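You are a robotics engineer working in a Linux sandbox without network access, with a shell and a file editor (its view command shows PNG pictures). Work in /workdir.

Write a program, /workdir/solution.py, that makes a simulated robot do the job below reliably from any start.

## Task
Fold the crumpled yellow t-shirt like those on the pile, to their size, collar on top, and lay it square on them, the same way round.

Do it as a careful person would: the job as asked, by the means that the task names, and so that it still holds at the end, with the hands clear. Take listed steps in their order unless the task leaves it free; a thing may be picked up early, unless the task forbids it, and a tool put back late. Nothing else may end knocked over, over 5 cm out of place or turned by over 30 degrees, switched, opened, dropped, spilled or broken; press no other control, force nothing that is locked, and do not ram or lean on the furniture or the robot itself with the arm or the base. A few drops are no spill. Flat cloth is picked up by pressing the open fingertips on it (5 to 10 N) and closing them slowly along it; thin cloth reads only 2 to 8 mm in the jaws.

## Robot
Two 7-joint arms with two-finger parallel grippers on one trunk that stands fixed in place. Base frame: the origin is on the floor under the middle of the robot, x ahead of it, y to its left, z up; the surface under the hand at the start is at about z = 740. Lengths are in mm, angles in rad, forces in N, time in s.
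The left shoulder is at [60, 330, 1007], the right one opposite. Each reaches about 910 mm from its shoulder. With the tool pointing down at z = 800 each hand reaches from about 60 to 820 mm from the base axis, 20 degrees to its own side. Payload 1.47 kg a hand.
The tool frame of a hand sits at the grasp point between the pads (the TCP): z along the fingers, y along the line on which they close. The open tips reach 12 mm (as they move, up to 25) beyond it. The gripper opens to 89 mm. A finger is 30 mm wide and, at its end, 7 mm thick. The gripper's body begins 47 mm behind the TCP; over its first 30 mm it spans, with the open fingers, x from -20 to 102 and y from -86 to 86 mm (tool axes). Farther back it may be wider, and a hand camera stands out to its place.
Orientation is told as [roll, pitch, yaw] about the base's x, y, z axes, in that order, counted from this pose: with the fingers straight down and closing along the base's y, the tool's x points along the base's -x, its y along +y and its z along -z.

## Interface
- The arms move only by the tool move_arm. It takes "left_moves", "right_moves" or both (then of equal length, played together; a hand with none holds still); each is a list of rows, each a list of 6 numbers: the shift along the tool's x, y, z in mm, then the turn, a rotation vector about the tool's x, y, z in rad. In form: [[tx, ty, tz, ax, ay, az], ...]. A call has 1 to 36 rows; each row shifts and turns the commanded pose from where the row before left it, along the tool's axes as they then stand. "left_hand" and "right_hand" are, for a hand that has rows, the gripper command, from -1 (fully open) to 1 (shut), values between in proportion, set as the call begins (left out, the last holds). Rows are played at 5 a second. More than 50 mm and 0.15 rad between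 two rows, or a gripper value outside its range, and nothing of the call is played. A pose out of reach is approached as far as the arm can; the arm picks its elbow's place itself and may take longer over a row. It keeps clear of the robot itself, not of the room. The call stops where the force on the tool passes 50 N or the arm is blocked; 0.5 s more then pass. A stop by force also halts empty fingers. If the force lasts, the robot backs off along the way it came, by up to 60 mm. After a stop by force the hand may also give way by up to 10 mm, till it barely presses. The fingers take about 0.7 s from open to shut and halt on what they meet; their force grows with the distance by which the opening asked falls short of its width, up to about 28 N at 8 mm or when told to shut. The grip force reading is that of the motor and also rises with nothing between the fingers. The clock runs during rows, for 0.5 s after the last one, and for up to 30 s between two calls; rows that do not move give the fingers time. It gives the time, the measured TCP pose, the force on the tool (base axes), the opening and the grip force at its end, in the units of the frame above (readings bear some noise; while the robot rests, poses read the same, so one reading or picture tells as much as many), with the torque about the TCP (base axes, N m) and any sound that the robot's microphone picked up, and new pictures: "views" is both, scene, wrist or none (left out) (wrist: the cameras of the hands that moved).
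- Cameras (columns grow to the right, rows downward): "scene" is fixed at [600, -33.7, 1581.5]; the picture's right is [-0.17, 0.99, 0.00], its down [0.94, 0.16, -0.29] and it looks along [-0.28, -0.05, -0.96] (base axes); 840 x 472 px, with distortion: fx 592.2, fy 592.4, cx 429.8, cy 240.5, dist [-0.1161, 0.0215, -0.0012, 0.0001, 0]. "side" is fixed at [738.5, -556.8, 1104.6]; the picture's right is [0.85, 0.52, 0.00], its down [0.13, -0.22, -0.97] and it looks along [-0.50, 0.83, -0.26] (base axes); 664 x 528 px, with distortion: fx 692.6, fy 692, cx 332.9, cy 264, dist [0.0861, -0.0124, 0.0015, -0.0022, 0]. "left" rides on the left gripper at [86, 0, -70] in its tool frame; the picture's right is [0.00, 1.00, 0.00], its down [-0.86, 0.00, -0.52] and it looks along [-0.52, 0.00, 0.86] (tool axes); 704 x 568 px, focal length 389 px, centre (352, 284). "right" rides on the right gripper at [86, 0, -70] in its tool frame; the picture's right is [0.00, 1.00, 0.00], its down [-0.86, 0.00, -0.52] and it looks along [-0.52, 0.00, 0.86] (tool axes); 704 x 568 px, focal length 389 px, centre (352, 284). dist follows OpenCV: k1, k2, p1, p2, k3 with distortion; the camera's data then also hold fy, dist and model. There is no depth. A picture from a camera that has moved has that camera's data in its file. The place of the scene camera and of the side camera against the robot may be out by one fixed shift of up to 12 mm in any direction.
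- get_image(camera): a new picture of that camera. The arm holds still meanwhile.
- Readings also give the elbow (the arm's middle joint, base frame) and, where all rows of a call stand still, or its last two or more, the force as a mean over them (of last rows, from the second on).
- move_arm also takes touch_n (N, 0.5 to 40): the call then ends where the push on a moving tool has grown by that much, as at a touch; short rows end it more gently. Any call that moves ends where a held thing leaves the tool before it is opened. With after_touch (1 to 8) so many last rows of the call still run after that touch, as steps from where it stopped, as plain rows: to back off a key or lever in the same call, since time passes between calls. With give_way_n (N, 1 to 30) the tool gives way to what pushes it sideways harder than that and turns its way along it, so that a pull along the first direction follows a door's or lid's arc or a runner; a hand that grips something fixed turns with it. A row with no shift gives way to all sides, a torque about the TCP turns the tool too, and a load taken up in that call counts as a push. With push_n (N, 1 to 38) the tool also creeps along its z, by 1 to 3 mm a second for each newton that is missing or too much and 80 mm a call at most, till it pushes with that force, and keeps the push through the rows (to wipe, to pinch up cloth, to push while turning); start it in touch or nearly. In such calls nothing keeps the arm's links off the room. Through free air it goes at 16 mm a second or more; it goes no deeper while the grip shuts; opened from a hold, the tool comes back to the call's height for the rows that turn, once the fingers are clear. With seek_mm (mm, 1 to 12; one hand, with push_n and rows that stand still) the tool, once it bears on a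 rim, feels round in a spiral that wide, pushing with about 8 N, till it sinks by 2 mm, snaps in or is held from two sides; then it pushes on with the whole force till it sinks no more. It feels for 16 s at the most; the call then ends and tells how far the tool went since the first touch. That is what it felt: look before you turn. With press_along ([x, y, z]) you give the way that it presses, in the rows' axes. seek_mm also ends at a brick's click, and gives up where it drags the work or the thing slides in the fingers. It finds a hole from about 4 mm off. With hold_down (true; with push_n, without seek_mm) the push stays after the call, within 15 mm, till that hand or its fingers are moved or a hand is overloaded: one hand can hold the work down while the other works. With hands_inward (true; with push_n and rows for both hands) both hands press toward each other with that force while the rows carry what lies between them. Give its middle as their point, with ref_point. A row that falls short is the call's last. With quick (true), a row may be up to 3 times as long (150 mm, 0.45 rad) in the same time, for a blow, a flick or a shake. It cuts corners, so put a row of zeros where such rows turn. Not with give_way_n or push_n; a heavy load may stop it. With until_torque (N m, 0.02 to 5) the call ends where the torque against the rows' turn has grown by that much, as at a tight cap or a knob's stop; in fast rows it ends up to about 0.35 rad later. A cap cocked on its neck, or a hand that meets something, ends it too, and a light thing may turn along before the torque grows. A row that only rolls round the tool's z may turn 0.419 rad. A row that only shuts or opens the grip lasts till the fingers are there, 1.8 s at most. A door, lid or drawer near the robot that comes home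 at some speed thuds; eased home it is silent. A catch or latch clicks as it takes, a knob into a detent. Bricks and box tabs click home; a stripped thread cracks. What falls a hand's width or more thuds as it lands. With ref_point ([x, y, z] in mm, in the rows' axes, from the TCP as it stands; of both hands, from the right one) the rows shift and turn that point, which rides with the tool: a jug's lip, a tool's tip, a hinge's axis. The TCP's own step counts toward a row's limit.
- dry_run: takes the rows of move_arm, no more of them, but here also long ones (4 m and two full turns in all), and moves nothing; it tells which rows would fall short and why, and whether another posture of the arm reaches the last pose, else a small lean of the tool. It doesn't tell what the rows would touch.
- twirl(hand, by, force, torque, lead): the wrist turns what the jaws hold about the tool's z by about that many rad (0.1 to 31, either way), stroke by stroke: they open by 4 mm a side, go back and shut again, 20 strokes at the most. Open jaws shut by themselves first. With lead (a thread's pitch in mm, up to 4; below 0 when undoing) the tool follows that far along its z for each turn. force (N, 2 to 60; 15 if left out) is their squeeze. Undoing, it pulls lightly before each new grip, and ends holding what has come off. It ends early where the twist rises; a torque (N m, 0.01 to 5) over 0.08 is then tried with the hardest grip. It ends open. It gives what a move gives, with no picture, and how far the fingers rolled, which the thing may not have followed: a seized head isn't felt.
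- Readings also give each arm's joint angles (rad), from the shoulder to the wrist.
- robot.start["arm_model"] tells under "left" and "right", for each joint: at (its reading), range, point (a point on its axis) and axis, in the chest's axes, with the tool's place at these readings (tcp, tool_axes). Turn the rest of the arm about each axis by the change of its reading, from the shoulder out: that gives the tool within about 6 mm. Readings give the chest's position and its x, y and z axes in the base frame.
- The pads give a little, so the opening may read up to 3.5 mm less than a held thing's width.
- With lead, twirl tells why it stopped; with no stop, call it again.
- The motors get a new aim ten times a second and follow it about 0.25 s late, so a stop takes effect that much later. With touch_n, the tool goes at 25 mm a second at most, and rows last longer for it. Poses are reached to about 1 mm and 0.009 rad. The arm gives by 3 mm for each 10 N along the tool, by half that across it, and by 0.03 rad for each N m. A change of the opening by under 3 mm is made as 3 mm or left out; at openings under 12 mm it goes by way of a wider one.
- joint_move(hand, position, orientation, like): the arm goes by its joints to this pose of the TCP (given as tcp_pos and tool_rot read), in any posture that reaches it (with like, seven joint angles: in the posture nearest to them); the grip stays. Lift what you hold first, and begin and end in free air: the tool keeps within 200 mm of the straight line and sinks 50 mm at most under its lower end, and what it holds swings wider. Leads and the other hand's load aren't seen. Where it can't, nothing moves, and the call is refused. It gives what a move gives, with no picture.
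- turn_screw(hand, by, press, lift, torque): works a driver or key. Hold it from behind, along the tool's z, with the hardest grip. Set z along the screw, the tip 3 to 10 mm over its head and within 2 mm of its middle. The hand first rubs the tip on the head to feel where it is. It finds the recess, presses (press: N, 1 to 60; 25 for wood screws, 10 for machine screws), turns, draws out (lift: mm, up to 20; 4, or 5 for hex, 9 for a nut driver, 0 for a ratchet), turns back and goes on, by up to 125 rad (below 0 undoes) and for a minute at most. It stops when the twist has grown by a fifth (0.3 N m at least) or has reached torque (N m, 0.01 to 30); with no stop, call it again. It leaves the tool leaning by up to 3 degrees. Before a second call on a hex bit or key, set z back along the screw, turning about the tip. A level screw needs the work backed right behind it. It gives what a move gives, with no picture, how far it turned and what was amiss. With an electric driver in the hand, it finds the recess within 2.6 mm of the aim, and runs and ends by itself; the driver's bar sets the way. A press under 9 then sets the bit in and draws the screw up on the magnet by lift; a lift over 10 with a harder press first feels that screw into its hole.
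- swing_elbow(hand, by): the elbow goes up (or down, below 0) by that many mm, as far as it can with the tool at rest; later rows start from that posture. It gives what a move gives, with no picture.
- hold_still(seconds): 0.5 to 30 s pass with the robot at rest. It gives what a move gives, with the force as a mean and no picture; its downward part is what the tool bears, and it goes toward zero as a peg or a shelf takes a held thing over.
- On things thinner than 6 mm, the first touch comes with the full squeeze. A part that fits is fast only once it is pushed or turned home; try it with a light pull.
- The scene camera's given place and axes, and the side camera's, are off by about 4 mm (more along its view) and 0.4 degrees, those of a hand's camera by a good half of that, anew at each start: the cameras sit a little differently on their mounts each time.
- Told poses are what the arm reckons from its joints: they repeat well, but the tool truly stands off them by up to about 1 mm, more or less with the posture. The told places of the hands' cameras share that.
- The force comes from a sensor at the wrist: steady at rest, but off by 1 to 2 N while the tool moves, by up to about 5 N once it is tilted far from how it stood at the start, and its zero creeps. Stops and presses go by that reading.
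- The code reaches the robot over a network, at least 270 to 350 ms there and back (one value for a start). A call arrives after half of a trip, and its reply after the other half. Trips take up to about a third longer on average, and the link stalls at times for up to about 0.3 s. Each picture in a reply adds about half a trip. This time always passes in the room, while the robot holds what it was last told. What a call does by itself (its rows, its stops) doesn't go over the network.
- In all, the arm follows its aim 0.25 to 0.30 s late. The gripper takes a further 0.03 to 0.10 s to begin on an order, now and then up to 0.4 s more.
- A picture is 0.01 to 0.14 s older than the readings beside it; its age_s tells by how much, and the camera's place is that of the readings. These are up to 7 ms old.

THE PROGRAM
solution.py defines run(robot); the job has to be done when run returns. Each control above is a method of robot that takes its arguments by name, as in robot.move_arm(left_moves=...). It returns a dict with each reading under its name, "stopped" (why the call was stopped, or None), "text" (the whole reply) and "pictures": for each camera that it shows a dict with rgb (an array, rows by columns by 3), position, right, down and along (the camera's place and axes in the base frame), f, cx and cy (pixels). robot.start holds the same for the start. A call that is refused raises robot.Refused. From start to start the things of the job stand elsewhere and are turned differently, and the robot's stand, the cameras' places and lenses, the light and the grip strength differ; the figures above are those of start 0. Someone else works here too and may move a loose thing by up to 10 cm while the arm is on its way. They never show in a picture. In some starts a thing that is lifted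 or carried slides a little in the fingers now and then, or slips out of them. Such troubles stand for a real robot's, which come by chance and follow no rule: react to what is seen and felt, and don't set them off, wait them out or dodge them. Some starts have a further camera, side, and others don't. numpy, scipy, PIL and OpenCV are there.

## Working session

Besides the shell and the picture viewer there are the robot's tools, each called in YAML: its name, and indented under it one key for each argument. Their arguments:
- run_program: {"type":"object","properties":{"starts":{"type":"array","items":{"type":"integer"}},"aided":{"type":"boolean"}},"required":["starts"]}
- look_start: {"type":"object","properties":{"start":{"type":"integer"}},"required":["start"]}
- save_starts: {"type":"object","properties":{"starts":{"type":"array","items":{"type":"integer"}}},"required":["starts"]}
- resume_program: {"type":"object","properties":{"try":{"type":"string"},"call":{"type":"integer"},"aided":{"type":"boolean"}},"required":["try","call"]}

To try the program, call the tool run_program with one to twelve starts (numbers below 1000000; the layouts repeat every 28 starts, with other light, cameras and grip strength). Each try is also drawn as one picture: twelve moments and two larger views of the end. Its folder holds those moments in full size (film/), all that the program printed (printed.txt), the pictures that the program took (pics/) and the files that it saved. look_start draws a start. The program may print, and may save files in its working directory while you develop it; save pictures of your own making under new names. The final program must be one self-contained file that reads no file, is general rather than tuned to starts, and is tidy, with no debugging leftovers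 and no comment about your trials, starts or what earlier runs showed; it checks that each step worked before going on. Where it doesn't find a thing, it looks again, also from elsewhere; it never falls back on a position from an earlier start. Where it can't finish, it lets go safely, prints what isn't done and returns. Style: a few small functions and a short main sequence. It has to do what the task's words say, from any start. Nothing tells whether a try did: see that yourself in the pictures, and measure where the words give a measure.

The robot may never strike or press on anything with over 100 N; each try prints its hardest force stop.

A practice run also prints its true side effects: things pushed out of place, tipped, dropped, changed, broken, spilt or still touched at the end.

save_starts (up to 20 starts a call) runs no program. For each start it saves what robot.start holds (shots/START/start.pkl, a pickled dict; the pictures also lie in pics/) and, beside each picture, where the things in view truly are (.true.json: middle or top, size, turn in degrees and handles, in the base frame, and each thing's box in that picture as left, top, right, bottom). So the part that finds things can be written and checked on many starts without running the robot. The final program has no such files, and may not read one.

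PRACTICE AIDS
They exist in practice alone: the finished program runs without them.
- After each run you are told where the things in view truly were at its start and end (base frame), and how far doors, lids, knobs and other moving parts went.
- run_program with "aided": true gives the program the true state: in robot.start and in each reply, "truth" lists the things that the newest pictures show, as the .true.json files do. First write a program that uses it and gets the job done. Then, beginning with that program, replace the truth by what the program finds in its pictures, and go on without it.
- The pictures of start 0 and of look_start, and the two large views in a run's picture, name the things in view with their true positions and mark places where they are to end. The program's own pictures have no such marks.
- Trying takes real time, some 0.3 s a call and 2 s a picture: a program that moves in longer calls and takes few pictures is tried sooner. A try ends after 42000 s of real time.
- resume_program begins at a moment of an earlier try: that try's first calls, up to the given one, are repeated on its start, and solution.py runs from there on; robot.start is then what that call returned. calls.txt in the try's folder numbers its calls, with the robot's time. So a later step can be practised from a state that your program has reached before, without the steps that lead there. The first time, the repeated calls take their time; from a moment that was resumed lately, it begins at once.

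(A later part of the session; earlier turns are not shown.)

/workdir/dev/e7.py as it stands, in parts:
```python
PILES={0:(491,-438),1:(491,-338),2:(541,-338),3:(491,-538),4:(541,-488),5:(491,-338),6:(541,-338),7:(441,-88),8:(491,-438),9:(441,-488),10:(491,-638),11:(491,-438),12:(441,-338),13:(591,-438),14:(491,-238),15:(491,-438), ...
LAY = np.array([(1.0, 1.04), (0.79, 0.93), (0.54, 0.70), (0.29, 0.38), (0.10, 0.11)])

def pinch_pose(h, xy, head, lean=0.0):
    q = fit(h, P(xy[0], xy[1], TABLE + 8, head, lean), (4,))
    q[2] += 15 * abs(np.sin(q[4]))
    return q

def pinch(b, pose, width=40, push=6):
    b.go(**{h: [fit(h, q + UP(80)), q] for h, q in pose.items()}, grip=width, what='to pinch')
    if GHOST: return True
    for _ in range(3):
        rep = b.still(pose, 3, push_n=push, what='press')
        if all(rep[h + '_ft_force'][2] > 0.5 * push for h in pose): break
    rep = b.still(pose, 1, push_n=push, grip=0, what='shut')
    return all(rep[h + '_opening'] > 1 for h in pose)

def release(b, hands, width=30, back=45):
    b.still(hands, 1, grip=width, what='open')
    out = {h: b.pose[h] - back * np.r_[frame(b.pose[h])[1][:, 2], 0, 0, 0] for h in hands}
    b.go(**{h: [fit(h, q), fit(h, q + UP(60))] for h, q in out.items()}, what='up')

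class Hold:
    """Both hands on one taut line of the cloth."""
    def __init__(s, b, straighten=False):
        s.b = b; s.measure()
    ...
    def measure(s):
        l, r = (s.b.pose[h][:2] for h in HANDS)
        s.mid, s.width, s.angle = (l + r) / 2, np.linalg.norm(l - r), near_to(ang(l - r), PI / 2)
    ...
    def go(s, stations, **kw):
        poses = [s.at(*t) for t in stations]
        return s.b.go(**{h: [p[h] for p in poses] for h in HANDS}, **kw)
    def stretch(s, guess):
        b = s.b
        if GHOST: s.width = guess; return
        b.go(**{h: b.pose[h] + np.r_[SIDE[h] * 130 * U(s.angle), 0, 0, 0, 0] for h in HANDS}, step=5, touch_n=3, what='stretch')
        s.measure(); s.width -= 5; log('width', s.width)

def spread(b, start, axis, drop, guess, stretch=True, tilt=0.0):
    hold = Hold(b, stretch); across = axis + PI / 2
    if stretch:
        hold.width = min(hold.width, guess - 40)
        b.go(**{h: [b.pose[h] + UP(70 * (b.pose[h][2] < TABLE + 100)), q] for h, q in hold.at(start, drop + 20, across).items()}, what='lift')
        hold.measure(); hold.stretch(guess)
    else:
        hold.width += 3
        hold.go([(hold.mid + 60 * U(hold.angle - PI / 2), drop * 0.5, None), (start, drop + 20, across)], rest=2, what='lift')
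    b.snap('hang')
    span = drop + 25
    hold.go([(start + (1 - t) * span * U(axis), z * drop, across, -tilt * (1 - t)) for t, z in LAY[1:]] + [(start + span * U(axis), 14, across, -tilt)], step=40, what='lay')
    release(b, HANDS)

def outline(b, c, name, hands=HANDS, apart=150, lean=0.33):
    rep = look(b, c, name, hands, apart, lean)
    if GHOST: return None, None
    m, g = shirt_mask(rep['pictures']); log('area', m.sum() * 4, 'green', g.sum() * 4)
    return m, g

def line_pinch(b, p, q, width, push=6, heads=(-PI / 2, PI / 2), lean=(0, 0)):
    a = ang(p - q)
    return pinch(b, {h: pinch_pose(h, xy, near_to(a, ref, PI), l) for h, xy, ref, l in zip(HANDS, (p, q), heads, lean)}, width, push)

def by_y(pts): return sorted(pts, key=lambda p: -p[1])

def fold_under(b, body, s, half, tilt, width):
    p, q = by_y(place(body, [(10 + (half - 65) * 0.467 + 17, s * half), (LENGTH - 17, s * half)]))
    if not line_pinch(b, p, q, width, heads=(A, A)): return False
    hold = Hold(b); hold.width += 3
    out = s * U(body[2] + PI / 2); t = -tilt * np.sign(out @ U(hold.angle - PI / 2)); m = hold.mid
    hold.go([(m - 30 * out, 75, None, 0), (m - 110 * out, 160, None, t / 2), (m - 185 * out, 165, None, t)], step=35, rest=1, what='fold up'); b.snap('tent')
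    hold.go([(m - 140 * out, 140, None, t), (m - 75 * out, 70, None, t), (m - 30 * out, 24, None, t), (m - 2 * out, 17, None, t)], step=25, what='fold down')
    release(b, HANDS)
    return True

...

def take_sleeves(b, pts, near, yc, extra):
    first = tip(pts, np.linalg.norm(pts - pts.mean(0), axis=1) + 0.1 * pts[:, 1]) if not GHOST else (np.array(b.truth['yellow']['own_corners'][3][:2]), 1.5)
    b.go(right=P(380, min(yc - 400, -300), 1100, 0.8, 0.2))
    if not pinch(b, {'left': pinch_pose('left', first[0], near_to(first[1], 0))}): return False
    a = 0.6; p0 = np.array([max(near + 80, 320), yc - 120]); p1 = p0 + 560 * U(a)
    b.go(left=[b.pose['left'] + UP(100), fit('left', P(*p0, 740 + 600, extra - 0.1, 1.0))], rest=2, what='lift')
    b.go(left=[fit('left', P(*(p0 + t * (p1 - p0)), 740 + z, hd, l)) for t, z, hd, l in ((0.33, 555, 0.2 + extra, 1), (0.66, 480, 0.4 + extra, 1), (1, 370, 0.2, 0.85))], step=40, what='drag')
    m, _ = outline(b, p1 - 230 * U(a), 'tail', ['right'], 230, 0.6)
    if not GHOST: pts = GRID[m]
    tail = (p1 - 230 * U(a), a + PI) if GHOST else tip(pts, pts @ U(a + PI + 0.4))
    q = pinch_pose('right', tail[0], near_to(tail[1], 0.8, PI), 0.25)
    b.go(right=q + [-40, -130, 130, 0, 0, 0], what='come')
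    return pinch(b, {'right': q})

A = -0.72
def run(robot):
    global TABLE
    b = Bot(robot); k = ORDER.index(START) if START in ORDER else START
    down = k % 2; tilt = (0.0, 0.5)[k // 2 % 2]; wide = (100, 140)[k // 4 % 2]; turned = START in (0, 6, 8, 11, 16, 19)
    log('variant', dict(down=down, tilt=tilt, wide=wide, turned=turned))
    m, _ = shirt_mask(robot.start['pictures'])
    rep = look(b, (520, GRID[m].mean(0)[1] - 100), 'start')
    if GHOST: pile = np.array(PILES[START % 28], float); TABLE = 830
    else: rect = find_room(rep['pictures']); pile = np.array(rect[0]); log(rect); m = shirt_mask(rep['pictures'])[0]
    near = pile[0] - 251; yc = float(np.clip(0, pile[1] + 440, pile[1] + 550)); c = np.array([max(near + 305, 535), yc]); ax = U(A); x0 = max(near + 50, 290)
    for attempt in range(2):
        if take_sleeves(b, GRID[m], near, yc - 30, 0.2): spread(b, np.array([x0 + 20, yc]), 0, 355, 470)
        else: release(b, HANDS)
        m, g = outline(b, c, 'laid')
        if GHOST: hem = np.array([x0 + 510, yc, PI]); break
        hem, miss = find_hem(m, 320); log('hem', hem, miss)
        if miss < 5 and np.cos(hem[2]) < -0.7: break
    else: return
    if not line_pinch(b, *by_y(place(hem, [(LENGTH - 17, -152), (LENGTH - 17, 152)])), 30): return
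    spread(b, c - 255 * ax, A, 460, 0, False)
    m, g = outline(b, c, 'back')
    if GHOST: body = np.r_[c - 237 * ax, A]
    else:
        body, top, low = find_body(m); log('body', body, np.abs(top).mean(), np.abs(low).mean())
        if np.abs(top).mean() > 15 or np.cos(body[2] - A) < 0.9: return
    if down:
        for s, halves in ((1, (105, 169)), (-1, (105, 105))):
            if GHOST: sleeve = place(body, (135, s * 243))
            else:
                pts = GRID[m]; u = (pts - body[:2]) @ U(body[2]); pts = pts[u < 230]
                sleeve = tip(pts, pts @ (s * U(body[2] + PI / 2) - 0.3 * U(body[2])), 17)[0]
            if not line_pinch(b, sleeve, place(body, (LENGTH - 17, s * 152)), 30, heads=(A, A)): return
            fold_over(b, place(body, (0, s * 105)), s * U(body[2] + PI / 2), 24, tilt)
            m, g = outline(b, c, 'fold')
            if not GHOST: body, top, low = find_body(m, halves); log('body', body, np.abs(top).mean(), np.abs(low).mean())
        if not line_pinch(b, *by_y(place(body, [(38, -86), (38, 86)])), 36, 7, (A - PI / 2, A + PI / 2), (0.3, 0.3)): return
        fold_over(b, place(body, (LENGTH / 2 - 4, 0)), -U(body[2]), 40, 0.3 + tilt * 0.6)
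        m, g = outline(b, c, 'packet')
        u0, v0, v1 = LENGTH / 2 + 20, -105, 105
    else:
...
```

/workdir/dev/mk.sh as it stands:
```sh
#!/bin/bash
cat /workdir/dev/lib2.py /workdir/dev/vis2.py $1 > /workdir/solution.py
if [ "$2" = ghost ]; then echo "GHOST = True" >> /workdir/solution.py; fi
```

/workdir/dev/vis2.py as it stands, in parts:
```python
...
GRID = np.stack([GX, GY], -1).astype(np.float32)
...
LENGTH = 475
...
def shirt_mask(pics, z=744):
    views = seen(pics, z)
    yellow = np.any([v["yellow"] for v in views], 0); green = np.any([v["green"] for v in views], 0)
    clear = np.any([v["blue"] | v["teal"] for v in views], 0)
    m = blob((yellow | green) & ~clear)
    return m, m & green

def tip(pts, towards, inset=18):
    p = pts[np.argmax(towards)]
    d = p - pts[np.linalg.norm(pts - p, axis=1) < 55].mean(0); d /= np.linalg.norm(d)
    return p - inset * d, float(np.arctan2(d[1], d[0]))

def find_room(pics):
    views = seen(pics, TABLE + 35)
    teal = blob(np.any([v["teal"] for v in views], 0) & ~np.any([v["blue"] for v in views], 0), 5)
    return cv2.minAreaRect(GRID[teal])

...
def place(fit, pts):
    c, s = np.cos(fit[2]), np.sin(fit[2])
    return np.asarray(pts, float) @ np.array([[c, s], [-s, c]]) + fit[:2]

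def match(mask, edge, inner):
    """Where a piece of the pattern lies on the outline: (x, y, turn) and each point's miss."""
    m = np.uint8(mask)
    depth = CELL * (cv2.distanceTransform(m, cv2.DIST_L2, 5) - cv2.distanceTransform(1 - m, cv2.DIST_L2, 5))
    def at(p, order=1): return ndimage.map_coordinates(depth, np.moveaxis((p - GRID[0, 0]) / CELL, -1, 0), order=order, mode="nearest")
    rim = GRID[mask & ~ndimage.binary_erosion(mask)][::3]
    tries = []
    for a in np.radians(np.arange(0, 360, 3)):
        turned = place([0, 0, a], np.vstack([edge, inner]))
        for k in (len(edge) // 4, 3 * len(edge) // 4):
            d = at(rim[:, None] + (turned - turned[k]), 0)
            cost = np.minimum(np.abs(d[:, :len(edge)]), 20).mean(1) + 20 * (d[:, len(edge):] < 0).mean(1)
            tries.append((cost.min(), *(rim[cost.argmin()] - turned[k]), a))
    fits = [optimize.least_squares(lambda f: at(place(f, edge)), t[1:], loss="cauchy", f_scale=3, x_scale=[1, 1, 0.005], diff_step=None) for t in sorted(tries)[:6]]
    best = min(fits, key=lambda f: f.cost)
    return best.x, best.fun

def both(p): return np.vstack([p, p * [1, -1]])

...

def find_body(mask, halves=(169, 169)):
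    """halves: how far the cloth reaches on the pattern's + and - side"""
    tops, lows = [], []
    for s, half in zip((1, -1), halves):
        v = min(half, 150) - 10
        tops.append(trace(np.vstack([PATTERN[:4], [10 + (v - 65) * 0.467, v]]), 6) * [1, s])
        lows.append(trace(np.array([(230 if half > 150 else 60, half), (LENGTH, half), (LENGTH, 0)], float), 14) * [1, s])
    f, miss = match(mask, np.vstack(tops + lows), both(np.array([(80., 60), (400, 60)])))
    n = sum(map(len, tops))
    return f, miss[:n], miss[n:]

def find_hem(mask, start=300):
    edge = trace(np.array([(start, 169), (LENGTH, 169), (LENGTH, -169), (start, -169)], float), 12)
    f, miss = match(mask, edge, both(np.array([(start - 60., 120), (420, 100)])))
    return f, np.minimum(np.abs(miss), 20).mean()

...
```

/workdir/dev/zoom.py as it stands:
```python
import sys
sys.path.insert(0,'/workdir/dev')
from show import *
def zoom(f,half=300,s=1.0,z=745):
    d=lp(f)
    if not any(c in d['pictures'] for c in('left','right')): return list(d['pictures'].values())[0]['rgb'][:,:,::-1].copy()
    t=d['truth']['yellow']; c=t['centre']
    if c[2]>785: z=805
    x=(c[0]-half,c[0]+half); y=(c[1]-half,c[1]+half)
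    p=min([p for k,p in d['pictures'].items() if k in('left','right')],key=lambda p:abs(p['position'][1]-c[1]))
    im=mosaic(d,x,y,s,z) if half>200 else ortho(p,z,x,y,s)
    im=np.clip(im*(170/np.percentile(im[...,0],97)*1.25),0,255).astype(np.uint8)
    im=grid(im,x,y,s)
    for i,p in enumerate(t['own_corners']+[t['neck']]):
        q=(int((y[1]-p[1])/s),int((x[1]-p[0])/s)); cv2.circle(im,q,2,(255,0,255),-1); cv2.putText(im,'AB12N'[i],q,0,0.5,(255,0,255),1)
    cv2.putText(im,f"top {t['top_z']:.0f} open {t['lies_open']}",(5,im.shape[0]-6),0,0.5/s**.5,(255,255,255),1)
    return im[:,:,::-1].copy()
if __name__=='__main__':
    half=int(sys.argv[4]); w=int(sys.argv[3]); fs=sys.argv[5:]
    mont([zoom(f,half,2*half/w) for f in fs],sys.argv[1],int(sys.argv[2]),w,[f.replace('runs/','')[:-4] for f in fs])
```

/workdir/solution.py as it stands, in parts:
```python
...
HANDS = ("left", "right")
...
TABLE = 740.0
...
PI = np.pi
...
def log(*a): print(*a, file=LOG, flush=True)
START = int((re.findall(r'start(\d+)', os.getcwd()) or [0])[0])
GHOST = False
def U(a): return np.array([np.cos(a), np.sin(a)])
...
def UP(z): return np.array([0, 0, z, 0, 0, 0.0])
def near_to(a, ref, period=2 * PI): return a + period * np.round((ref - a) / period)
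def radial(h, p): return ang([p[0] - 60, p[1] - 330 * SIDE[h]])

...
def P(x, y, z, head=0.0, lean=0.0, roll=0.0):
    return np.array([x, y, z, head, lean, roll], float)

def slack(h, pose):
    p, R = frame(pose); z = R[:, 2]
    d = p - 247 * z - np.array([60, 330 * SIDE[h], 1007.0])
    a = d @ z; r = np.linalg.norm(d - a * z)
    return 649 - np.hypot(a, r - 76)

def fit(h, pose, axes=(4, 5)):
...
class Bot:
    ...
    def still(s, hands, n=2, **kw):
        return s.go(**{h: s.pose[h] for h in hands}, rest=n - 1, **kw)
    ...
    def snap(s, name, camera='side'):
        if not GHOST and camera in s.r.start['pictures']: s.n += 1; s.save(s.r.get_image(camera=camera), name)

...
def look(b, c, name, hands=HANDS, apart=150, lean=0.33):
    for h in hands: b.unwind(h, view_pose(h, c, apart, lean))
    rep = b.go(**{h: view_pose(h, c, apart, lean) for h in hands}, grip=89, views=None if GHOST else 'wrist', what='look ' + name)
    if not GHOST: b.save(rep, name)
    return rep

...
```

View /workdir/start0/pics/000_scene.png

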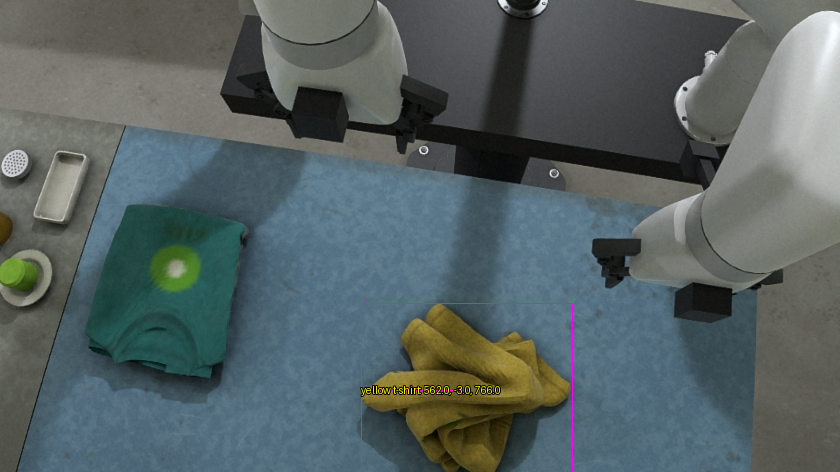

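```bash
cd /workdir; python3 dev/zoom.py /tmp/a.png 4 480 330 runs/014_start12/v0{4,6,8}*.pkl runs/014_start12/v1{0,2,6}*.pkl runs/014_start24/v0{4,6,8}*.pkl runs/014_start24/v1{0,2,6}*.pkl
```

```text
(no output)
```

View /tmp/a.png

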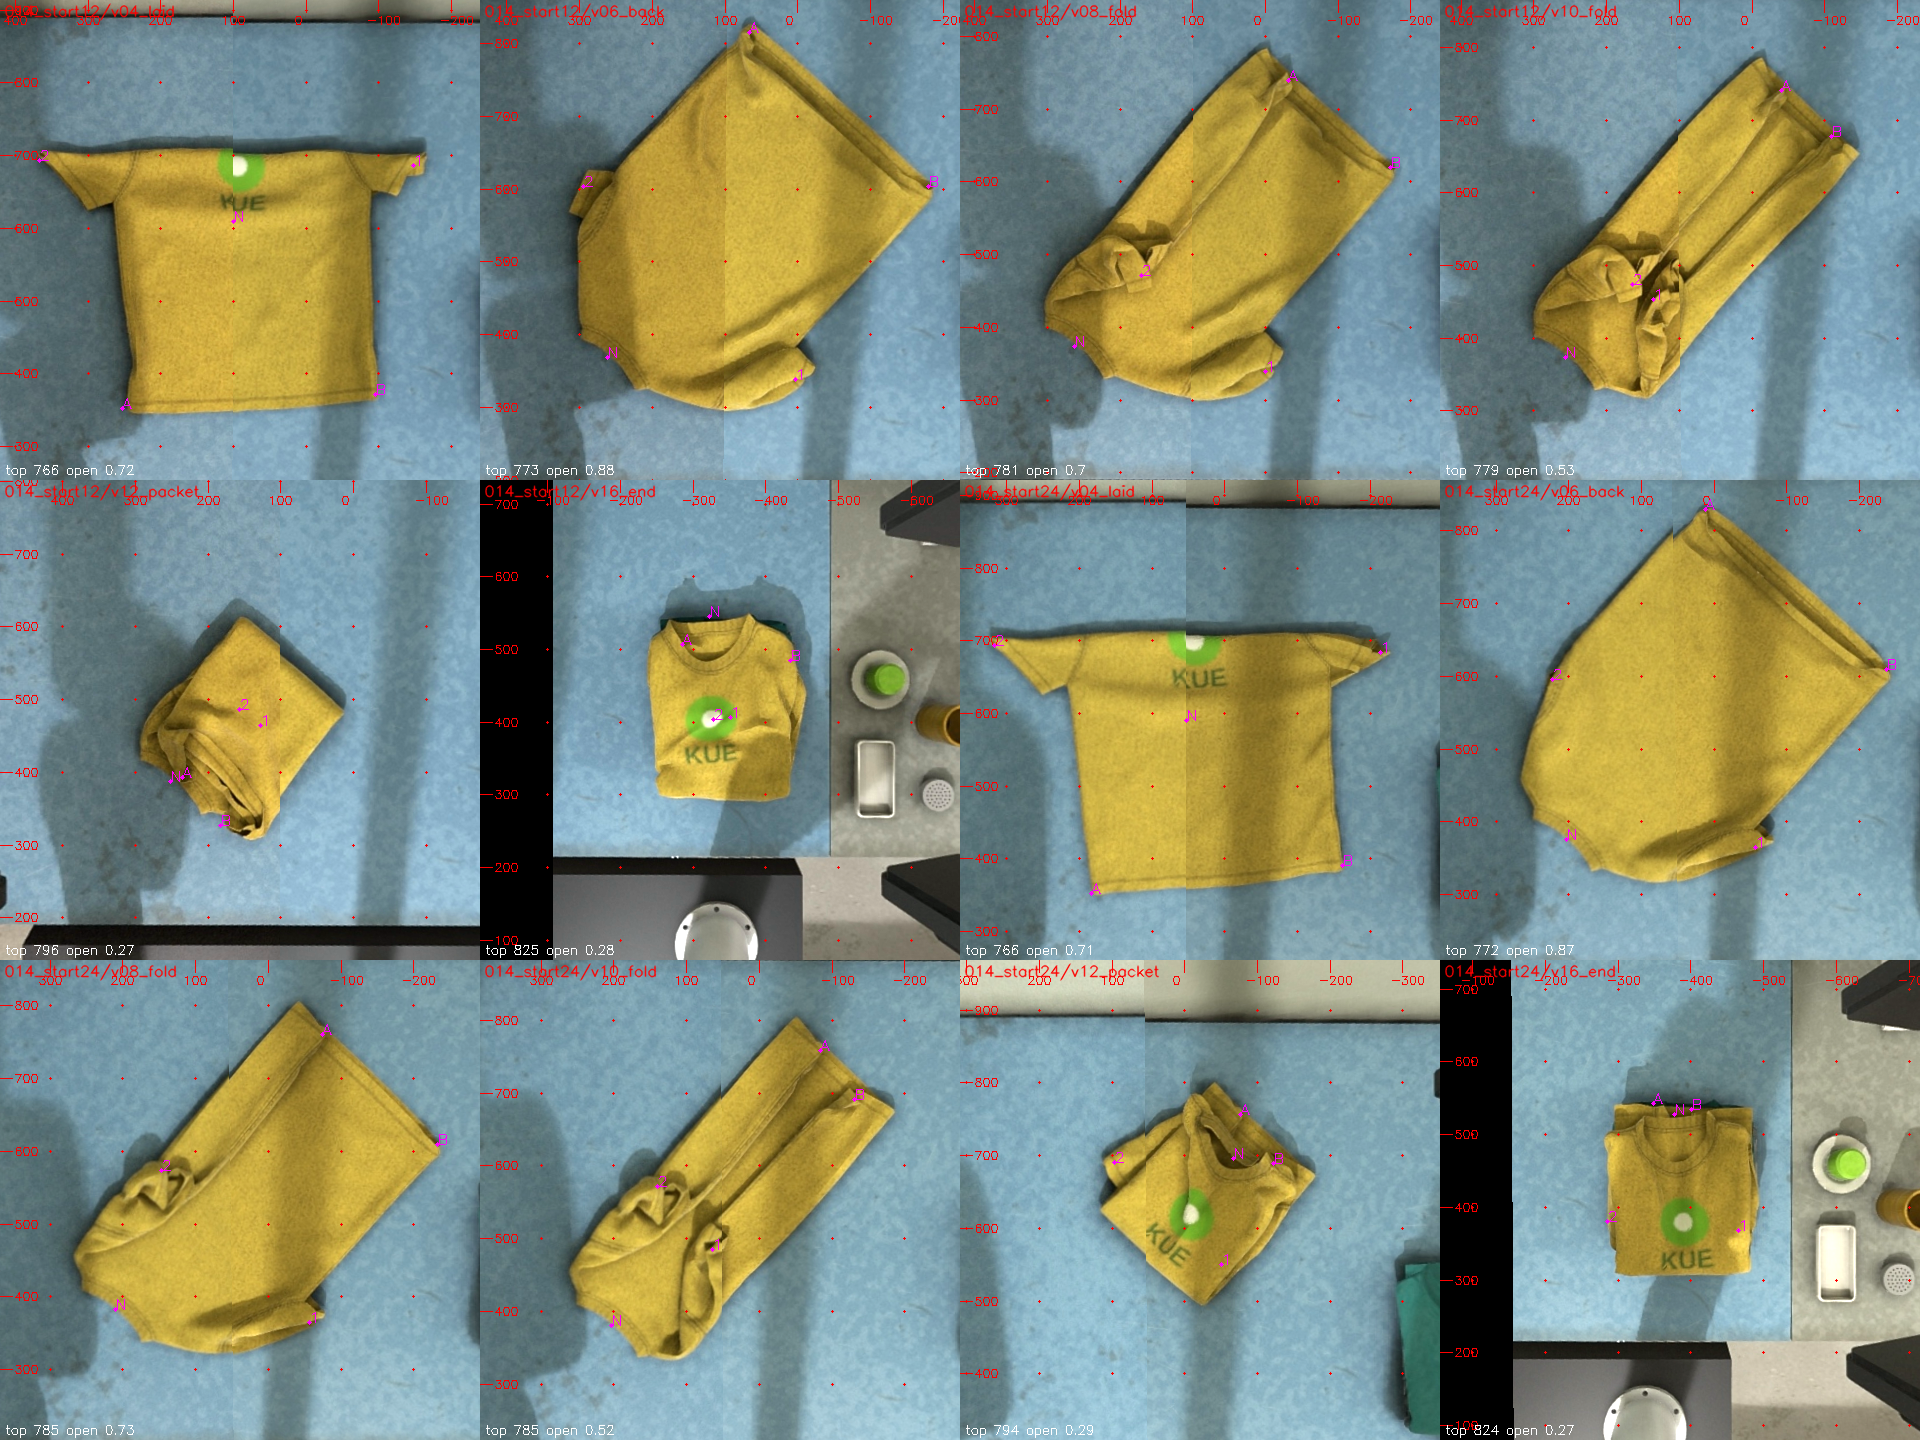

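```bash
cd /workdir; grep -il -E "slip|left the|slid" runs/*/log.txt runs/*/printed.txt | head; cat runs/*/log.txt | grep -E '^ +!' | sed -E 's/[0-9.-]+/N/g' | cut -c1-140 | sort | uniq -c | sort -rn | head -20; tail -12 runs/014_start12/printed.txt | cut -c1-400; grep -E "spine|body|width|hem" runs/014_start12/log.txt | cut -c1-230
```

```text
runs/005_start1/log.txt
     27       ! left hand out of reach, approached as far as the arm can: row N (row N: the arm is stretched; short by N mm and N rad)
     25       ! right hand out of reach, approached as far as the arm can: row N (row N: the arm would meet the other arm; short by N mm and N rad)
     24       ! left hand out of reach, approached as far as the arm can: row N (row N: the arm would meet the other arm; short by N mm and N rad)
     21       ! stopped in row N (left hand): the force on the tool changed by as much as was asked; the commanded pose now lies on the row's line, 
     18       ! left hand out of reach, approached as far as the arm can: row N (row N: joint N at its end (N is at the shoulder); short by N mm and
     14       ! stopped in row N (right hand): the force on the tool changed by as much as was asked; the commanded pose now lies on the row's line,
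     14       ! left hand out of reach, approached as far as the arm can: row N (row N: the arm would meet the robot's body; short by N mm and N rad
     11       ! right hand out of reach, approached as far as the arm can: row N (row N: joint N, N at its end (N is at the shoulder); short by N mm
      7       ! left hand out of reach, approached as far as the arm can: row N (row N: the arm would meet the other arm; short by N mm and N rad) /
      7       ! left hand out of reach, approached as far as the arm can: row N (row N: joint N, N at its end (N is at the shoulder); short by N mm 
      6       ! right hand out of reach, approached as far as the arm can: row N (row N: the arm is stretched; short by N mm and N rad)
      6       ! right hand out of reach, approached as far as the arm can: row N (row N: joint N at its end (N is at the shoulder); short by N mm an
      2       ! stopped in row N (right hand): the held thing left the tool; the commanded pose is now the measured one
      2       ! stopped in row N (left hand): the arm was blocked (arm near the other arm); the commanded pose is now the measured one
      2       ! right hand out of reach, approached as far as the arm can: row N (row N: the arm would meet the robot's body; short by N mm and N ra
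      1       ! the right wrist leant on something, up to N N
      1       ! the left forearm leant on something, up to N N
      1       ! left hand out of reach, approached as far as the arm can: row N (row N: the arm can't take that pose from this posture; short by N m
width 503.37188405466736
hem [826.3553776   99.25423233   3.2024226 ] 2.338258
body [356.53655796 256.84187954   5.55077798] 5.763713 5.9133377
body [356.13633019 245.78682424   5.58572544] 4.961382 5.289193
body [733.06574345 -77.73810709   2.43410956] 5.119587 6.002765
spine 264.64607455440637 -107.73869750614895 94.51873563091759
[63] spine up t=196.1 real=1973 | l [660, 91, 1035] [-2.28, 0.48, 0.31] F[-1.2, 0.0, -0.5] o6.4 | r [558, -29, 1040] [-2.13, -0.11, 0.0] F[0.0, -0.3, -0.6] o6.8
```

```bash
cd /workdir; grep -B3 -A3 "held thing left" runs/*/log.txt | cut -c1-260 | head -40; grep -i -E "slip|slid" runs/005_start1/log.txt | cut -c1-200; grep -E "^\[" runs/014_start12/log.txt | sed -E 's/F\[[^]]*\]//g' | cut -c1-170 | sed -n 18,70p
```

```text
runs/005_start1/log.txt-[11] lift t=38.9 real=456 | l [521, 307, 1208] [-0.06, 0.5, -0.0] F[0.0, -25.2, 0.0] o6.3 | r [515, -104, 1206] [0.05, 0.5, 0.01] F[0.4, 24.1, -0.4] o8.7
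runs/005_start1/log.txt-      truth [[514, -87, 1178], [517, -24, 992], [556, -111, 1161], [498, 309, 1210]] neck [553, 61, 1144] top 1234.0 open 0.15
runs/005_start1/log.txt-[12] stretch t=40.4 real=484 | l [518, 340, 1208] [-0.0, 0.5, 0.0] F[0.3, -0.1, -0.3] o3.3 | r [520, -136, 1208] [0.0, 0.49, -0.0] F[0.5, -1.2, 0.4] o0.0
runs/005_start1/log.txt:      ! stopped in row 3 (right hand): the held thing left the tool; the commanded pose is now the measured one
runs/005_start1/log.txt-      truth [[579, 473, 870], [421, 634, 883], [525, 519, 779], [495, 340, 1210]] neck [579, 475, 1025] top 1228.0 open 0.23
runs/005_start1/log.txt-width 469.5261693924183
runs/005_start1/log.txt-[13] back t=43.3 real=514 | l [800, 337, 1210] [0.0, 0.7, 0.0] F[0.3, -0.4, -0.4] o3.3 | r [800, -133, 1210] [0.0, 0.82, 0.0] F[0.5, 0.0, -0.3] o0.0
--
runs/005_start1/log.txt-[20] shut t=69.2 real=782 | l [711, 319, 752] [-0.04, 0.0, -0.0] F[-1.8, -0.1, 6.0] o6.0 | r [638, 326, 756] [1.02, 0.97, -0.01] F[1.0, -2.9, 6.8] o6.0
runs/005_start1/log.txt-      truth [[733, 317, 750], [650, 347, 741], [848, 339, 750], [359, 332, 746]] neck [622, 411, 753] top 785.0 open 0.33
runs/005_start1/log.txt-[21] lift t=73.5 real=844 | l [524, 228, 1250] [-0.01, 0.49, 0.0] F[0.3, 0.2, -0.2] o4.5 | r [527, -15, 1250] [0.02, 0.5, -0.0] F[-0.1, -0.7, 0.2] o0.0
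runs/005_start1/log.txt:      ! stopped in row 15 (right hand): the held thing left the tool; the commanded pose is now the measured one
runs/005_start1/log.txt-      truth [[544, 228, 1256], [593, 174, 932], [569, 275, 1151], [453, 158, 902]] neck [492, 296, 1134] top 1270.0 open 0.1
runs/005_start1/log.txt-[22] stretch t=76.8 real=872 | l [524, 268, 1250] [-0.01, 0.49, 0.0] F[0.3, -0.1, -0.1] o4.5 | r [527, -55, 1250] [0.02, 0.5, -0.0] F[0.4, -0.8, -0.4] o0.0
runs/005_start1/log.txt-      truth [[544, 268, 1256], [603, 240, 931], [573, 319, 1154], [435, 237, 900]] neck [492, 345, 1140] top 1270.0 open 0.1
[19] lay t=63.0 real=951 | l [690, 353, 754] [1.57, 0.0, 0.0]  o4.0 | r [690, -151, 754] [1.57, 0.0, 0.0]  o4.8
[20] open t=64.2 real=971 | l [690, 353, 754] [1.57, 0.0, 0.0]  o30.0 | r [690, -151, 754] [1.57, 0.0, 0.0]  o30.0
[21] up t=66.5 real=985 | l [690, 353, 859] [1.57, 0.0, 0.0]  o30.0 | r [690, -151, 859] [1.57, 0.0, 0.0]  o30.0
[22] look laid t=73.4 real=990 | l [535, 301, 1212] [-1.57, 0.33, 0.0]  o88.8 | r [535, -100, 1212] [1.57, 0.33, -0.0]  o88.4
[23] to pinch t=77.3 real=999 | l [360, 223, 748] [-1.51, 0.0, 0.0]  o29.6 | r [378, -80, 748] [1.63, 0.0, 0.0]  o29.6
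[24] press t=78.7 real=1019 | l [362, 223, 741] [-1.52, 0.0, 0.0]  o30.0 | r [377, -79, 743] [1.64, 0.0, -0.0]  o29.6
[25] shut t=84.6 real=1121 | l [362, 222, 741] [-1.51, 0.0, 0.01]  o2.8 | r [379, -79, 742] [1.63, 0.0, -0.0]  o2.0
[26] lift t=88.6 real=1177 | l [444, 384, 1220] [-2.29, 0.0, 0.0]  o2.8 | r [243, 154, 1220] [0.86, 0.15, 0.05]  o2.0
[28] lay t=94.0 real=1244 | l [804, 65, 746] [-2.29, -0.11, 0.29]  o2.8 | r [607, -166, 754] [0.86, 0.0, 0.0]  o2.0
[29] open t=95.4 real=1261 | l [804, 65, 746] [-2.29, -0.11, 0.29]  o29.6 | r [607, -166, 754] [0.86, 0.0, 0.0]  o30.0
[30] up t=97.7 real=1274 | l [792, 70, 849] [-2.29, -0.11, 0.29]  o29.6 | r [607, -166, 859] [0.86, 0.0, 0.0]  o30.0
[31] look back t=101.7 real=1278 | l [535, 301, 1212] [-1.57, 0.33, 0.0]  o88.8 | r [535, -100, 1212] [1.57, 0.33, -0.0]  o88.4
[32] to pinch t=108.2 real=1290 | l [591, 288, 748] [-0.83, 0.0, 0.0]  o30.0 | r [799, 64, 755] [-0.83, 0.45, 0.48]  o30.0
[33] press t=109.6 real=1310 | l [592, 288, 746] [-0.83, -0.0, -0.0]  o30.0 | r [798, 63, 750] [-0.82, 0.45, 0.48]  o30.4
[34] press t=111.2 real=1333 | l [593, 288, 746] [-0.83, -0.0, -0.0]  o30.0 | r [801, 63, 747] [-0.82, 0.45, 0.48]  o30.8
[35] press t=112.6 real=1356 | l [593, 288, 746] [-0.83, -0.0, -0.0]  o30.0 | r [802, 63, 744] [-0.82, 0.45, 0.48]  o31.2
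[36] shut t=118.5 real=1456 | l [593, 287, 745] [-0.83, -0.0, 0.0]  o4.4 | r [805, 66, 750] [-0.83, 0.45, 0.49]  o3.2
[37] fold over t=123.2 real=1527 | l [492, 175, 764] [-0.83, -0.0, 0.5]  o4.4 | r [732, -17, 755] [-0.83, 0.45, 0.49]  o2.4
[39] open t=125.2 real=1550 | l [492, 175, 764] [-0.83, -0.0, 0.5]  o30.4 | r [732, -17, 755] [-0.83, 0.45, 0.49]  o30.4
[40] up t=127.5 real=1565 | l [476, 160, 863] [-0.83, 0.0, 0.5]  o30.4 | r [705, -15, 851] [-0.83, 0.45, 0.49]  o30.4
[41] look fold t=132.5 real=1569 | l [535, 301, 1212] [-1.57, 0.33, 0.0]  o88.8 | r [535, -100, 1212] [1.57, 0.33, -0.0]  o88.8
[42] to pinch t=137.9 real=1575 | l [332, 18, 748] [-0.58, 0.0, 0.0]  o30.0 | r [610, -165, 748] [-0.58, 0.0, 0.0]  o29.6
[43] press t=139.4 real=1589 | l [333, 17, 743] [-0.58, 0.0, 0.0]  o30.0 | r [611, -165, 743] [-0.58, -0.0, 0.0]  o29.6
[44] shut t=141.1 real=1608 | l [334, 18, 743] [-0.58, -0.0, 0.0]  o2.8 | r [612, -164, 743] [-0.58, 0.0, 0.0]  o2.8
[45] fold over t=145.3 real=1651 | l [442, 147, 764] [-0.58, -0.0, -0.5]  o2.4 | r [670, -95, 764] [-0.58, 0.11, -0.34]  o2.8
[47] open t=147.2 real=1669 | l [442, 147, 764] [-0.58, -0.0, -0.5]  o29.6 | r [670, -95, 764] [-0.58, 0.11, -0.34]  o29.6
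[48] up t=149.4 real=1681 | l [454, 165, 863] [-0.58, -0.0, -0.5]  o29.6 | r [674, -80, 866] [-0.58, 0.19, -0.21]  o29.6
[49] look fold t=154.0 real=1684 | l [535, 301, 1212] [-1.57, 0.33, 0.0]  o88.8 | r [535, -100, 1212] [1.57, 0.33, -0.0]  o88.8
[50] to pinch t=158.2 real=1690 | l [760, 12, 755] [-2.28, -0.51, 0.13]  o36.0 | r [648, -126, 745] [0.84, 0.3, 0.01]  o36.4
[51] press t=159.7 real=1704 | l [762, 13, 752] [-2.29, -0.49, 0.14]  o36.0 | r [650, -125, 745] [0.84, 0.3, 0.01]  o36.4
[52] shut t=161.9 real=1731 | l [764, 14, 751] [-2.29, -0.49, 0.14]  o2.4 | r [650, -124, 745] [0.85, 0.3, 0.01]  o4.0
[53] fold over t=169.6 real=1817 | l [457, 267, 780] [-2.29, -0.48, 0.39]  o2.4 | r [338, 138, 774] [0.86, 0.29, -0.61]  o4.0
[55] open t=171.5 real=1837 | l [457, 267, 780] [-2.29, -0.48, 0.39]  o30.4 | r [338, 138, 774] [0.86, 0.29, -0.61]  o30.0
[56] up t=173.2 real=1850 | l [432, 261, 877] [-2.29, -0.45, 0.31]  o30.4 | r [311, 144, 869] [0.86, 0.29, -0.61]  o30.0
[57] look packet t=177.1 real=1854 | l [535, 301, 1212] [-1.57, 0.33, 0.0]  o88.8 | r [535, -100, 1212] [1.57, 0.33, -0.0]  o88.8
[58]  t=183.7 real=1857 | r [422, -65, 1000] [-1.79, 0.0, 0.0]  o88.8
[59] to pinch t=186.7 real=1863 | l [591, 163, 756] [-2.28, 0.6, 0.0]  o43.6 | r [482, 35, 749] [-2.14, -0.1, 0.0]  o44.0
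[60] press t=188.2 real=1876 | l [587, 160, 750] [-2.27, 0.6, 0.0]  o44.0 | r [483, 36, 746] [-2.13, -0.1, -0.0]  o44.4
[61] press t=189.6 real=1890 | l [586, 159, 749] [-2.27, 0.6, 0.0]  o44.0 | r [483, 37, 746] [-2.13, -0.1, -0.0]  o44.4
[62] shut t=191.7 real=1917 | l [587, 158, 749] [-2.27, 0.61, -0.0]  o6.8 | r [484, 38, 747] [-2.13, -0.11, 0.0]  o7.2
[63] spine up t=196.1 real=1973 | l [660, 91, 1035] [-2.28, 0.48, 0.31]  o6.4 | r [558, -29, 1040] [-2.13, -0.11, 0.0]  o6.8
[65] carry t=200.8 real=2030 | l [580, -259, 1043] [-1.56, 0.71, 0.09]  o6.0 | r [580, -419, 1043] [-1.43, -0.11, 0.0]  o6.8
[68] lay on t=206.2 real=2102 | l [330, -259, 807] [-1.56, 0.61, 0.3]  o6.0 | r [330, -419, 807] [-1.43, -0.19, 0.2]  o6.8
[69] open t=207.4 real=2119 | l [330, -259, 807] [-1.56, 0.61, 0.3]  o36.0 | r [330, -419, 807] [-1.43, -0.19, 0.2]  o35.6
[70] up t=209.1 real=2135 | l [319, -233, 902] [-1.56, 0.61, 0.3]  o36.0 | r [323, -429, 910] [-1.43, -0.19, 0.2]  o35.6
[71]  t=212.4 real=2140 | l [480, 111, 1100] [-1.57, 0.3, 0.0]  o36.0
[72] look end t=218.3 real=2145 | r [438, -390, 1212] [1.57, 0.33, 0.0]  o88.8
```

```bash
cd /workdir; python3 - <<'EOF'
s=open('dev/e7.py').read()
a=s.index('def pinch_pose'); b=s.index('def release')
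s=s[:a]+'''def pinch_pose(h, xy, head, lean=0.0):
    aim = near_to(radial(h, xy), head, PI)
    for k in np.arange(0, 1.01, 0.1):
        q = fit(h, P(xy[0], xy[1], TABLE + 8, head + k * (aim - head), lean), (4,))
        if 9 < slack(h, q) < 447 and abs(q[4]) < 0.8: break
    q[2] += 15 * abs(np.sin(q[4]))
    return q

def pinch(b, pose, width=40, push=6):
    for attempt in range(2):
        b.go(**{h: [fit(h, q + UP(80 - 55 * attempt)), q] for h, q in pose.items()}, grip=width + 12 * attempt, what='to pinch')
        if GHOST: return True
        for _ in range(3):
            rep = b.still(pose, 3, push_n=push + 2 * attempt, what='press')
            if all(rep[h + '_ft_force'][2] > 0.5 * push for h in pose): break
        rep = b.still(pose, 1, push_n=push + 2 * attempt, grip=0, what='shut')
        pose = {h: q for h, q in pose.items() if rep[h + '_opening'] < 1}
        if not pose: return True
        log('      ! missed', list(pose))
    return False

'''+s[b:]
a=s.index('def fold_under'); b=s.index('def take_sleeves')
s=s[:a]+'''def tilted(q, w):
    return q + [0, 0, 0, 0, w @ U(q[3]), w @ U(q[3] + PI / 2)]

def fold_over(b, origin, out, low, tilt):
    """Turn what the hands hold over the line through origin; out points from it to the hands."""
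    path = {}
    for h in HANDS:
        q = b.pose[h]; r = (q[:2] - origin) @ out; foot = q[:2] - r * out
        path[h] = [tilted(P(*(foot + r * np.cos(a) * out), TABLE + 8 + 0.85 * r * np.sin(a) + (low - 8) * a / PI, q[3], q[4]), out * tilt * np.clip(2 * a / PI - 0.6, -0.3, 1) * min(1, a * 3)) for a in np.linspace(0, PI, 9)[1:]]
    b.go(**path, step=25, what='fold over')
    release(b, HANDS)

'''+s[b:]
a=s.index('def spread'); b=s.index('def outline')
s=s[:a]+'''def spread(b, start, axis, drop, guess):
    hold = Hold(b, True); across = axis + PI / 2
    hold.width = min(hold.width, guess - 40)
    b.go(**{h: [b.pose[h] + UP(70 * (b.pose[h][2] < TABLE + 100)), q] for h, q in hold.at(start - 120 * U(axis), drop + 20, across).items()}, what='lift')
    hold.measure(); hold.stretch(guess)
    span = drop + 25
    hold.go([(start - (1 - t) * span * U(axis), z * drop, across) for t, z in LAY] + [(start - span * U(axis), 14, across)], step=40, what='lay')
    release(b, HANDS)

'''+s[b:]
a=s.index('A = -0.72')
s=s[:a]+'''A = -0.72
def run(robot):
    global TABLE
    b = Bot(robot); k = ORDER.index(START) if START in ORDER else START
    high, over = ((350, 60), (385, 40), (335, 140))[k % 3]; AS = A + 0.35 * (k >= 8 or START in (2, 6)); single = k % 2 == 0
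    log('variant', dict(high=high, over=over, AS=AS, single=single))
    m, _ = shirt_mask(robot.start['pictures'])
    rep = look(b, (520, GRID[m].mean(0)[1] - 100), 'start')
    if GHOST: pile = np.array(PILES[START % 28], float); TABLE = 830
    else: rect = find_room(rep['pictures']); pile = np.array(rect[0]); log(rect); m = shirt_mask(rep['pictures'])[0]
    near = pile[0] - 251; yc = float(np.clip(20, pile[1] + 440, pile[1] + 550)); c = np.array([max(near + 275, 520), yc]); ax = U(A)
    fold = c - 130 * U(AS); fold[0] = max(fold[0], near + 15 - 261 * np.sin(AS))
    for attempt in range(2):
        if take_sleeves(b, GRID[m], near, yc - 30, 0.2): spread(b, fold + 380 * U(AS), AS, 355, 470)
        else: release(b, HANDS)
        m, g = outline(b, c, 'laid')
        if GHOST: hem = np.r_[fold - 118 * U(AS), AS]; break
        hem, miss = find_hem(m, 320); log('hem', hem, miss)
        if miss < 6 and np.cos(hem[2] - AS) > 0.7: break
    else: return
    if not line_pinch(b, *by_y(place(hem, [(LENGTH - 20, -144), (LENGTH - 20, 144)])), 34, heads=(A + PI / 2 - PI * FLIPL, A + PI / 2)): return
    hold = Hold(b); hold.width += 2; a0 = hold.angle; m0 = hold.mid; top = place(hem, (118 - over, 0)); end = c + 217 * ax
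    hold.go([(m0 + t * (top - m0), 8 + z * high / 1.04, a0) for t, z in LAY[::-1]], step=35, rest=3, what='hem up'); b.snap('up'); b.snap('up2', 'scene')
    hold.go([(end + t * (top - end), z * high / 1.04, A + PI / 2 + (a0 - A - PI / 2) * t ** 3) for t, z in LAY[1:]] + [(end, 14, A + PI / 2)], step=35, what='hem down')
    release(b, HANDS)
    m, g = outline(b, c, 'back')
    if GHOST: body = np.r_[c - 237 * ax, A]
    else:
        body, top, low = find_body(m, near=A); log('body', body, np.abs(top).mean(), np.abs(low).mean())
        if np.abs(top).mean() > 15: return
    for s, halves in ((1, (108, 169)), (-1, (108, 108))):
        if GHOST: sleeve = place(body, (135, s * 240))
        else:
            pts = GRID[m]; u = (pts - body[:2]) @ U(body[2]); pts = pts[u < 230]
            sleeve = tip(pts, pts @ (s * U(body[2] + PI / 2) - 0.3 * U(body[2])), 24)[0]
        if not line_pinch(b, sleeve, place(body, (LENGTH - 22, s * 147)), 32, heads=(A, A)): return
        fold_over(b, place(body, (0, s * 108)), s * U(body[2] + PI / 2), 24, 0.5)
        m, g = outline(b, c, 'fold')
        if not GHOST: body, top, low = find_body(m, halves, A); log('body', body, np.abs(top).mean(), np.abs(low).mean())
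    if not line_pinch(b, *by_y(place(body, [(LENGTH - 22, -80), (LENGTH - 22, 80)])), 36, 7, (A - PI / 2, A + PI / 2), (0.3, 0.3)): return
    fold_over(b, place(body, (LENGTH / 2 - 4, 0)), U(body[2]), 40, 0.5)
    m, g = outline(b, c, 'packet')
    u0, v0, v1 = LENGTH / 2 - 20, -105, 105
    if not GHOST:
        u, v = (GRID[m] - body[:2]) @ U(body[2]), (GRID[m] - body[:2]) @ U(body[2] + PI / 2)
        u0 = np.percentile(u, 99) - 20
        v0, v1 = np.percentile(v[np.abs(u - u0) < 15], [0.5, 99.5]); log('spine', u0, v0, v1)
    TOP = 41 - 60 * GHOST; shift = -100.0 * ax
    if single:
        p = place(body, (u0, (v0 + v1) / 2))
        if not pinch(b, {'right': pinch_pose('right', p, body[2])}, 50, 8): return
        q = b.pose['right']; turn = near_to(q[3] - body[2], 0)
        b.go(right=[q + [*(f * shift), z, 0, 0, 0] for f, z in ((0.2, 85), (0.6, 185), (1, 295))], step=30, rest=2, what='spine up'); b.snap('spine')
        def at(t, z, lean): return P(pile[0] - 108 + 250 * t, pile[1], TABLE + TOP + z, turn, lean)
        b.go(right=at(1, 262, 0), step=30, turn=0.11, rest=3, what='carry'); b.snap('carry'); b.snap('carry2', 'scene')
        b.go(right=[at(t, 8 + z * 224, 0.7 * (1 - t)) for t, z in LAY] + [at(0, 22, 0.7)], step=25, turn=0.09, what='lay on')
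        release(b, ['right'], 36)
    else:
        p, q = by_y(place(body, [(u0, v0 + 22), (u0, v1 - 22)]))
        b.go(right=P(q[0] - 60, q[1] - 100, 1000, A - PI / 2 + 0.5, 0))
        if not line_pinch(b, p, q, 44, 7, (A - PI / 2, A - PI / 2), (0.6, -0.1)): return
        hold = Hold(b); hold.width += 3; m0 = hold.mid
        hold.go([(m0 + 0.2 * shift, 90, None), (m0 + 0.6 * shift, 190, None), (m0 + shift, 300, None)], step=30, rest=2, what='spine up'); b.snap('spine')
        turned = pile[1] < -400
        corner = pile + [-108, hold.width / 2]; turn = 0.5 * turned
        def station(t, z, a, tl=0.0):
            left = corner + 70 * np.array([np.sin(a), 1 - np.cos(a)]) + (250 - 15 * turned) * t * U(a)
            return left - hold.width / 2 * U(PI / 2 + a), TOP + z, PI / 2 + a, tl
        hold.go([station(1, 262, turn)], step=30, turn=0.11, rest=3, what='carry'); b.snap('carry'); b.snap('carry2', 'scene')
        hold.go([station(t, 8 + z * 224, turn, 0.3 * (1 - t)) for t, z in LAY] + [station(0, 26, turn * f, 0.3) for f in (1, 0.5, 0)[:1 + 2 * turned]], step=25, turn=0.09, what='lay on')
        release(b, HANDS, 36)
        b.go(left=[b.pose['left'] + [0, 100, 80, 0, 0, 0], P(480, max(pile[1] + 450, 50), 1100, -PI / 2, 0.3)])
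    look(b, pile, 'end', ['right'], 0); b.snap('end')

FLIPL = 1
ORDER = [0, 1, 2, 5, 6, 8, 11, 12, 16, 17, 19, 24]
'''
open('dev/e8.py','w').write(s)
v=open('dev/vis2.py').read()
v=v.replace('def match(mask, edge, inner):','def match(mask, edge, inner, near=None):').replace('np.radians(np.arange(0, 360, 3)):','(np.radians(np.arange(0, 360, 3)) if near is None else near + np.radians(np.arange(-36, 37, 3))):')
v=v.replace('def find_body(mask, halves=(169, 169)):','def find_body(mask, halves=(169, 169), near=None):').replace('both(np.array([(80., 60), (400, 60)])))','both(np.array([(80., 60), (400, 60)])), near)')
open('dev/vis2.py','w').write(v)
EOF
dev/mk.sh dev/e8.py ghost; python3 -m py_compile solution.py && echo ok
```

```text
ok
```

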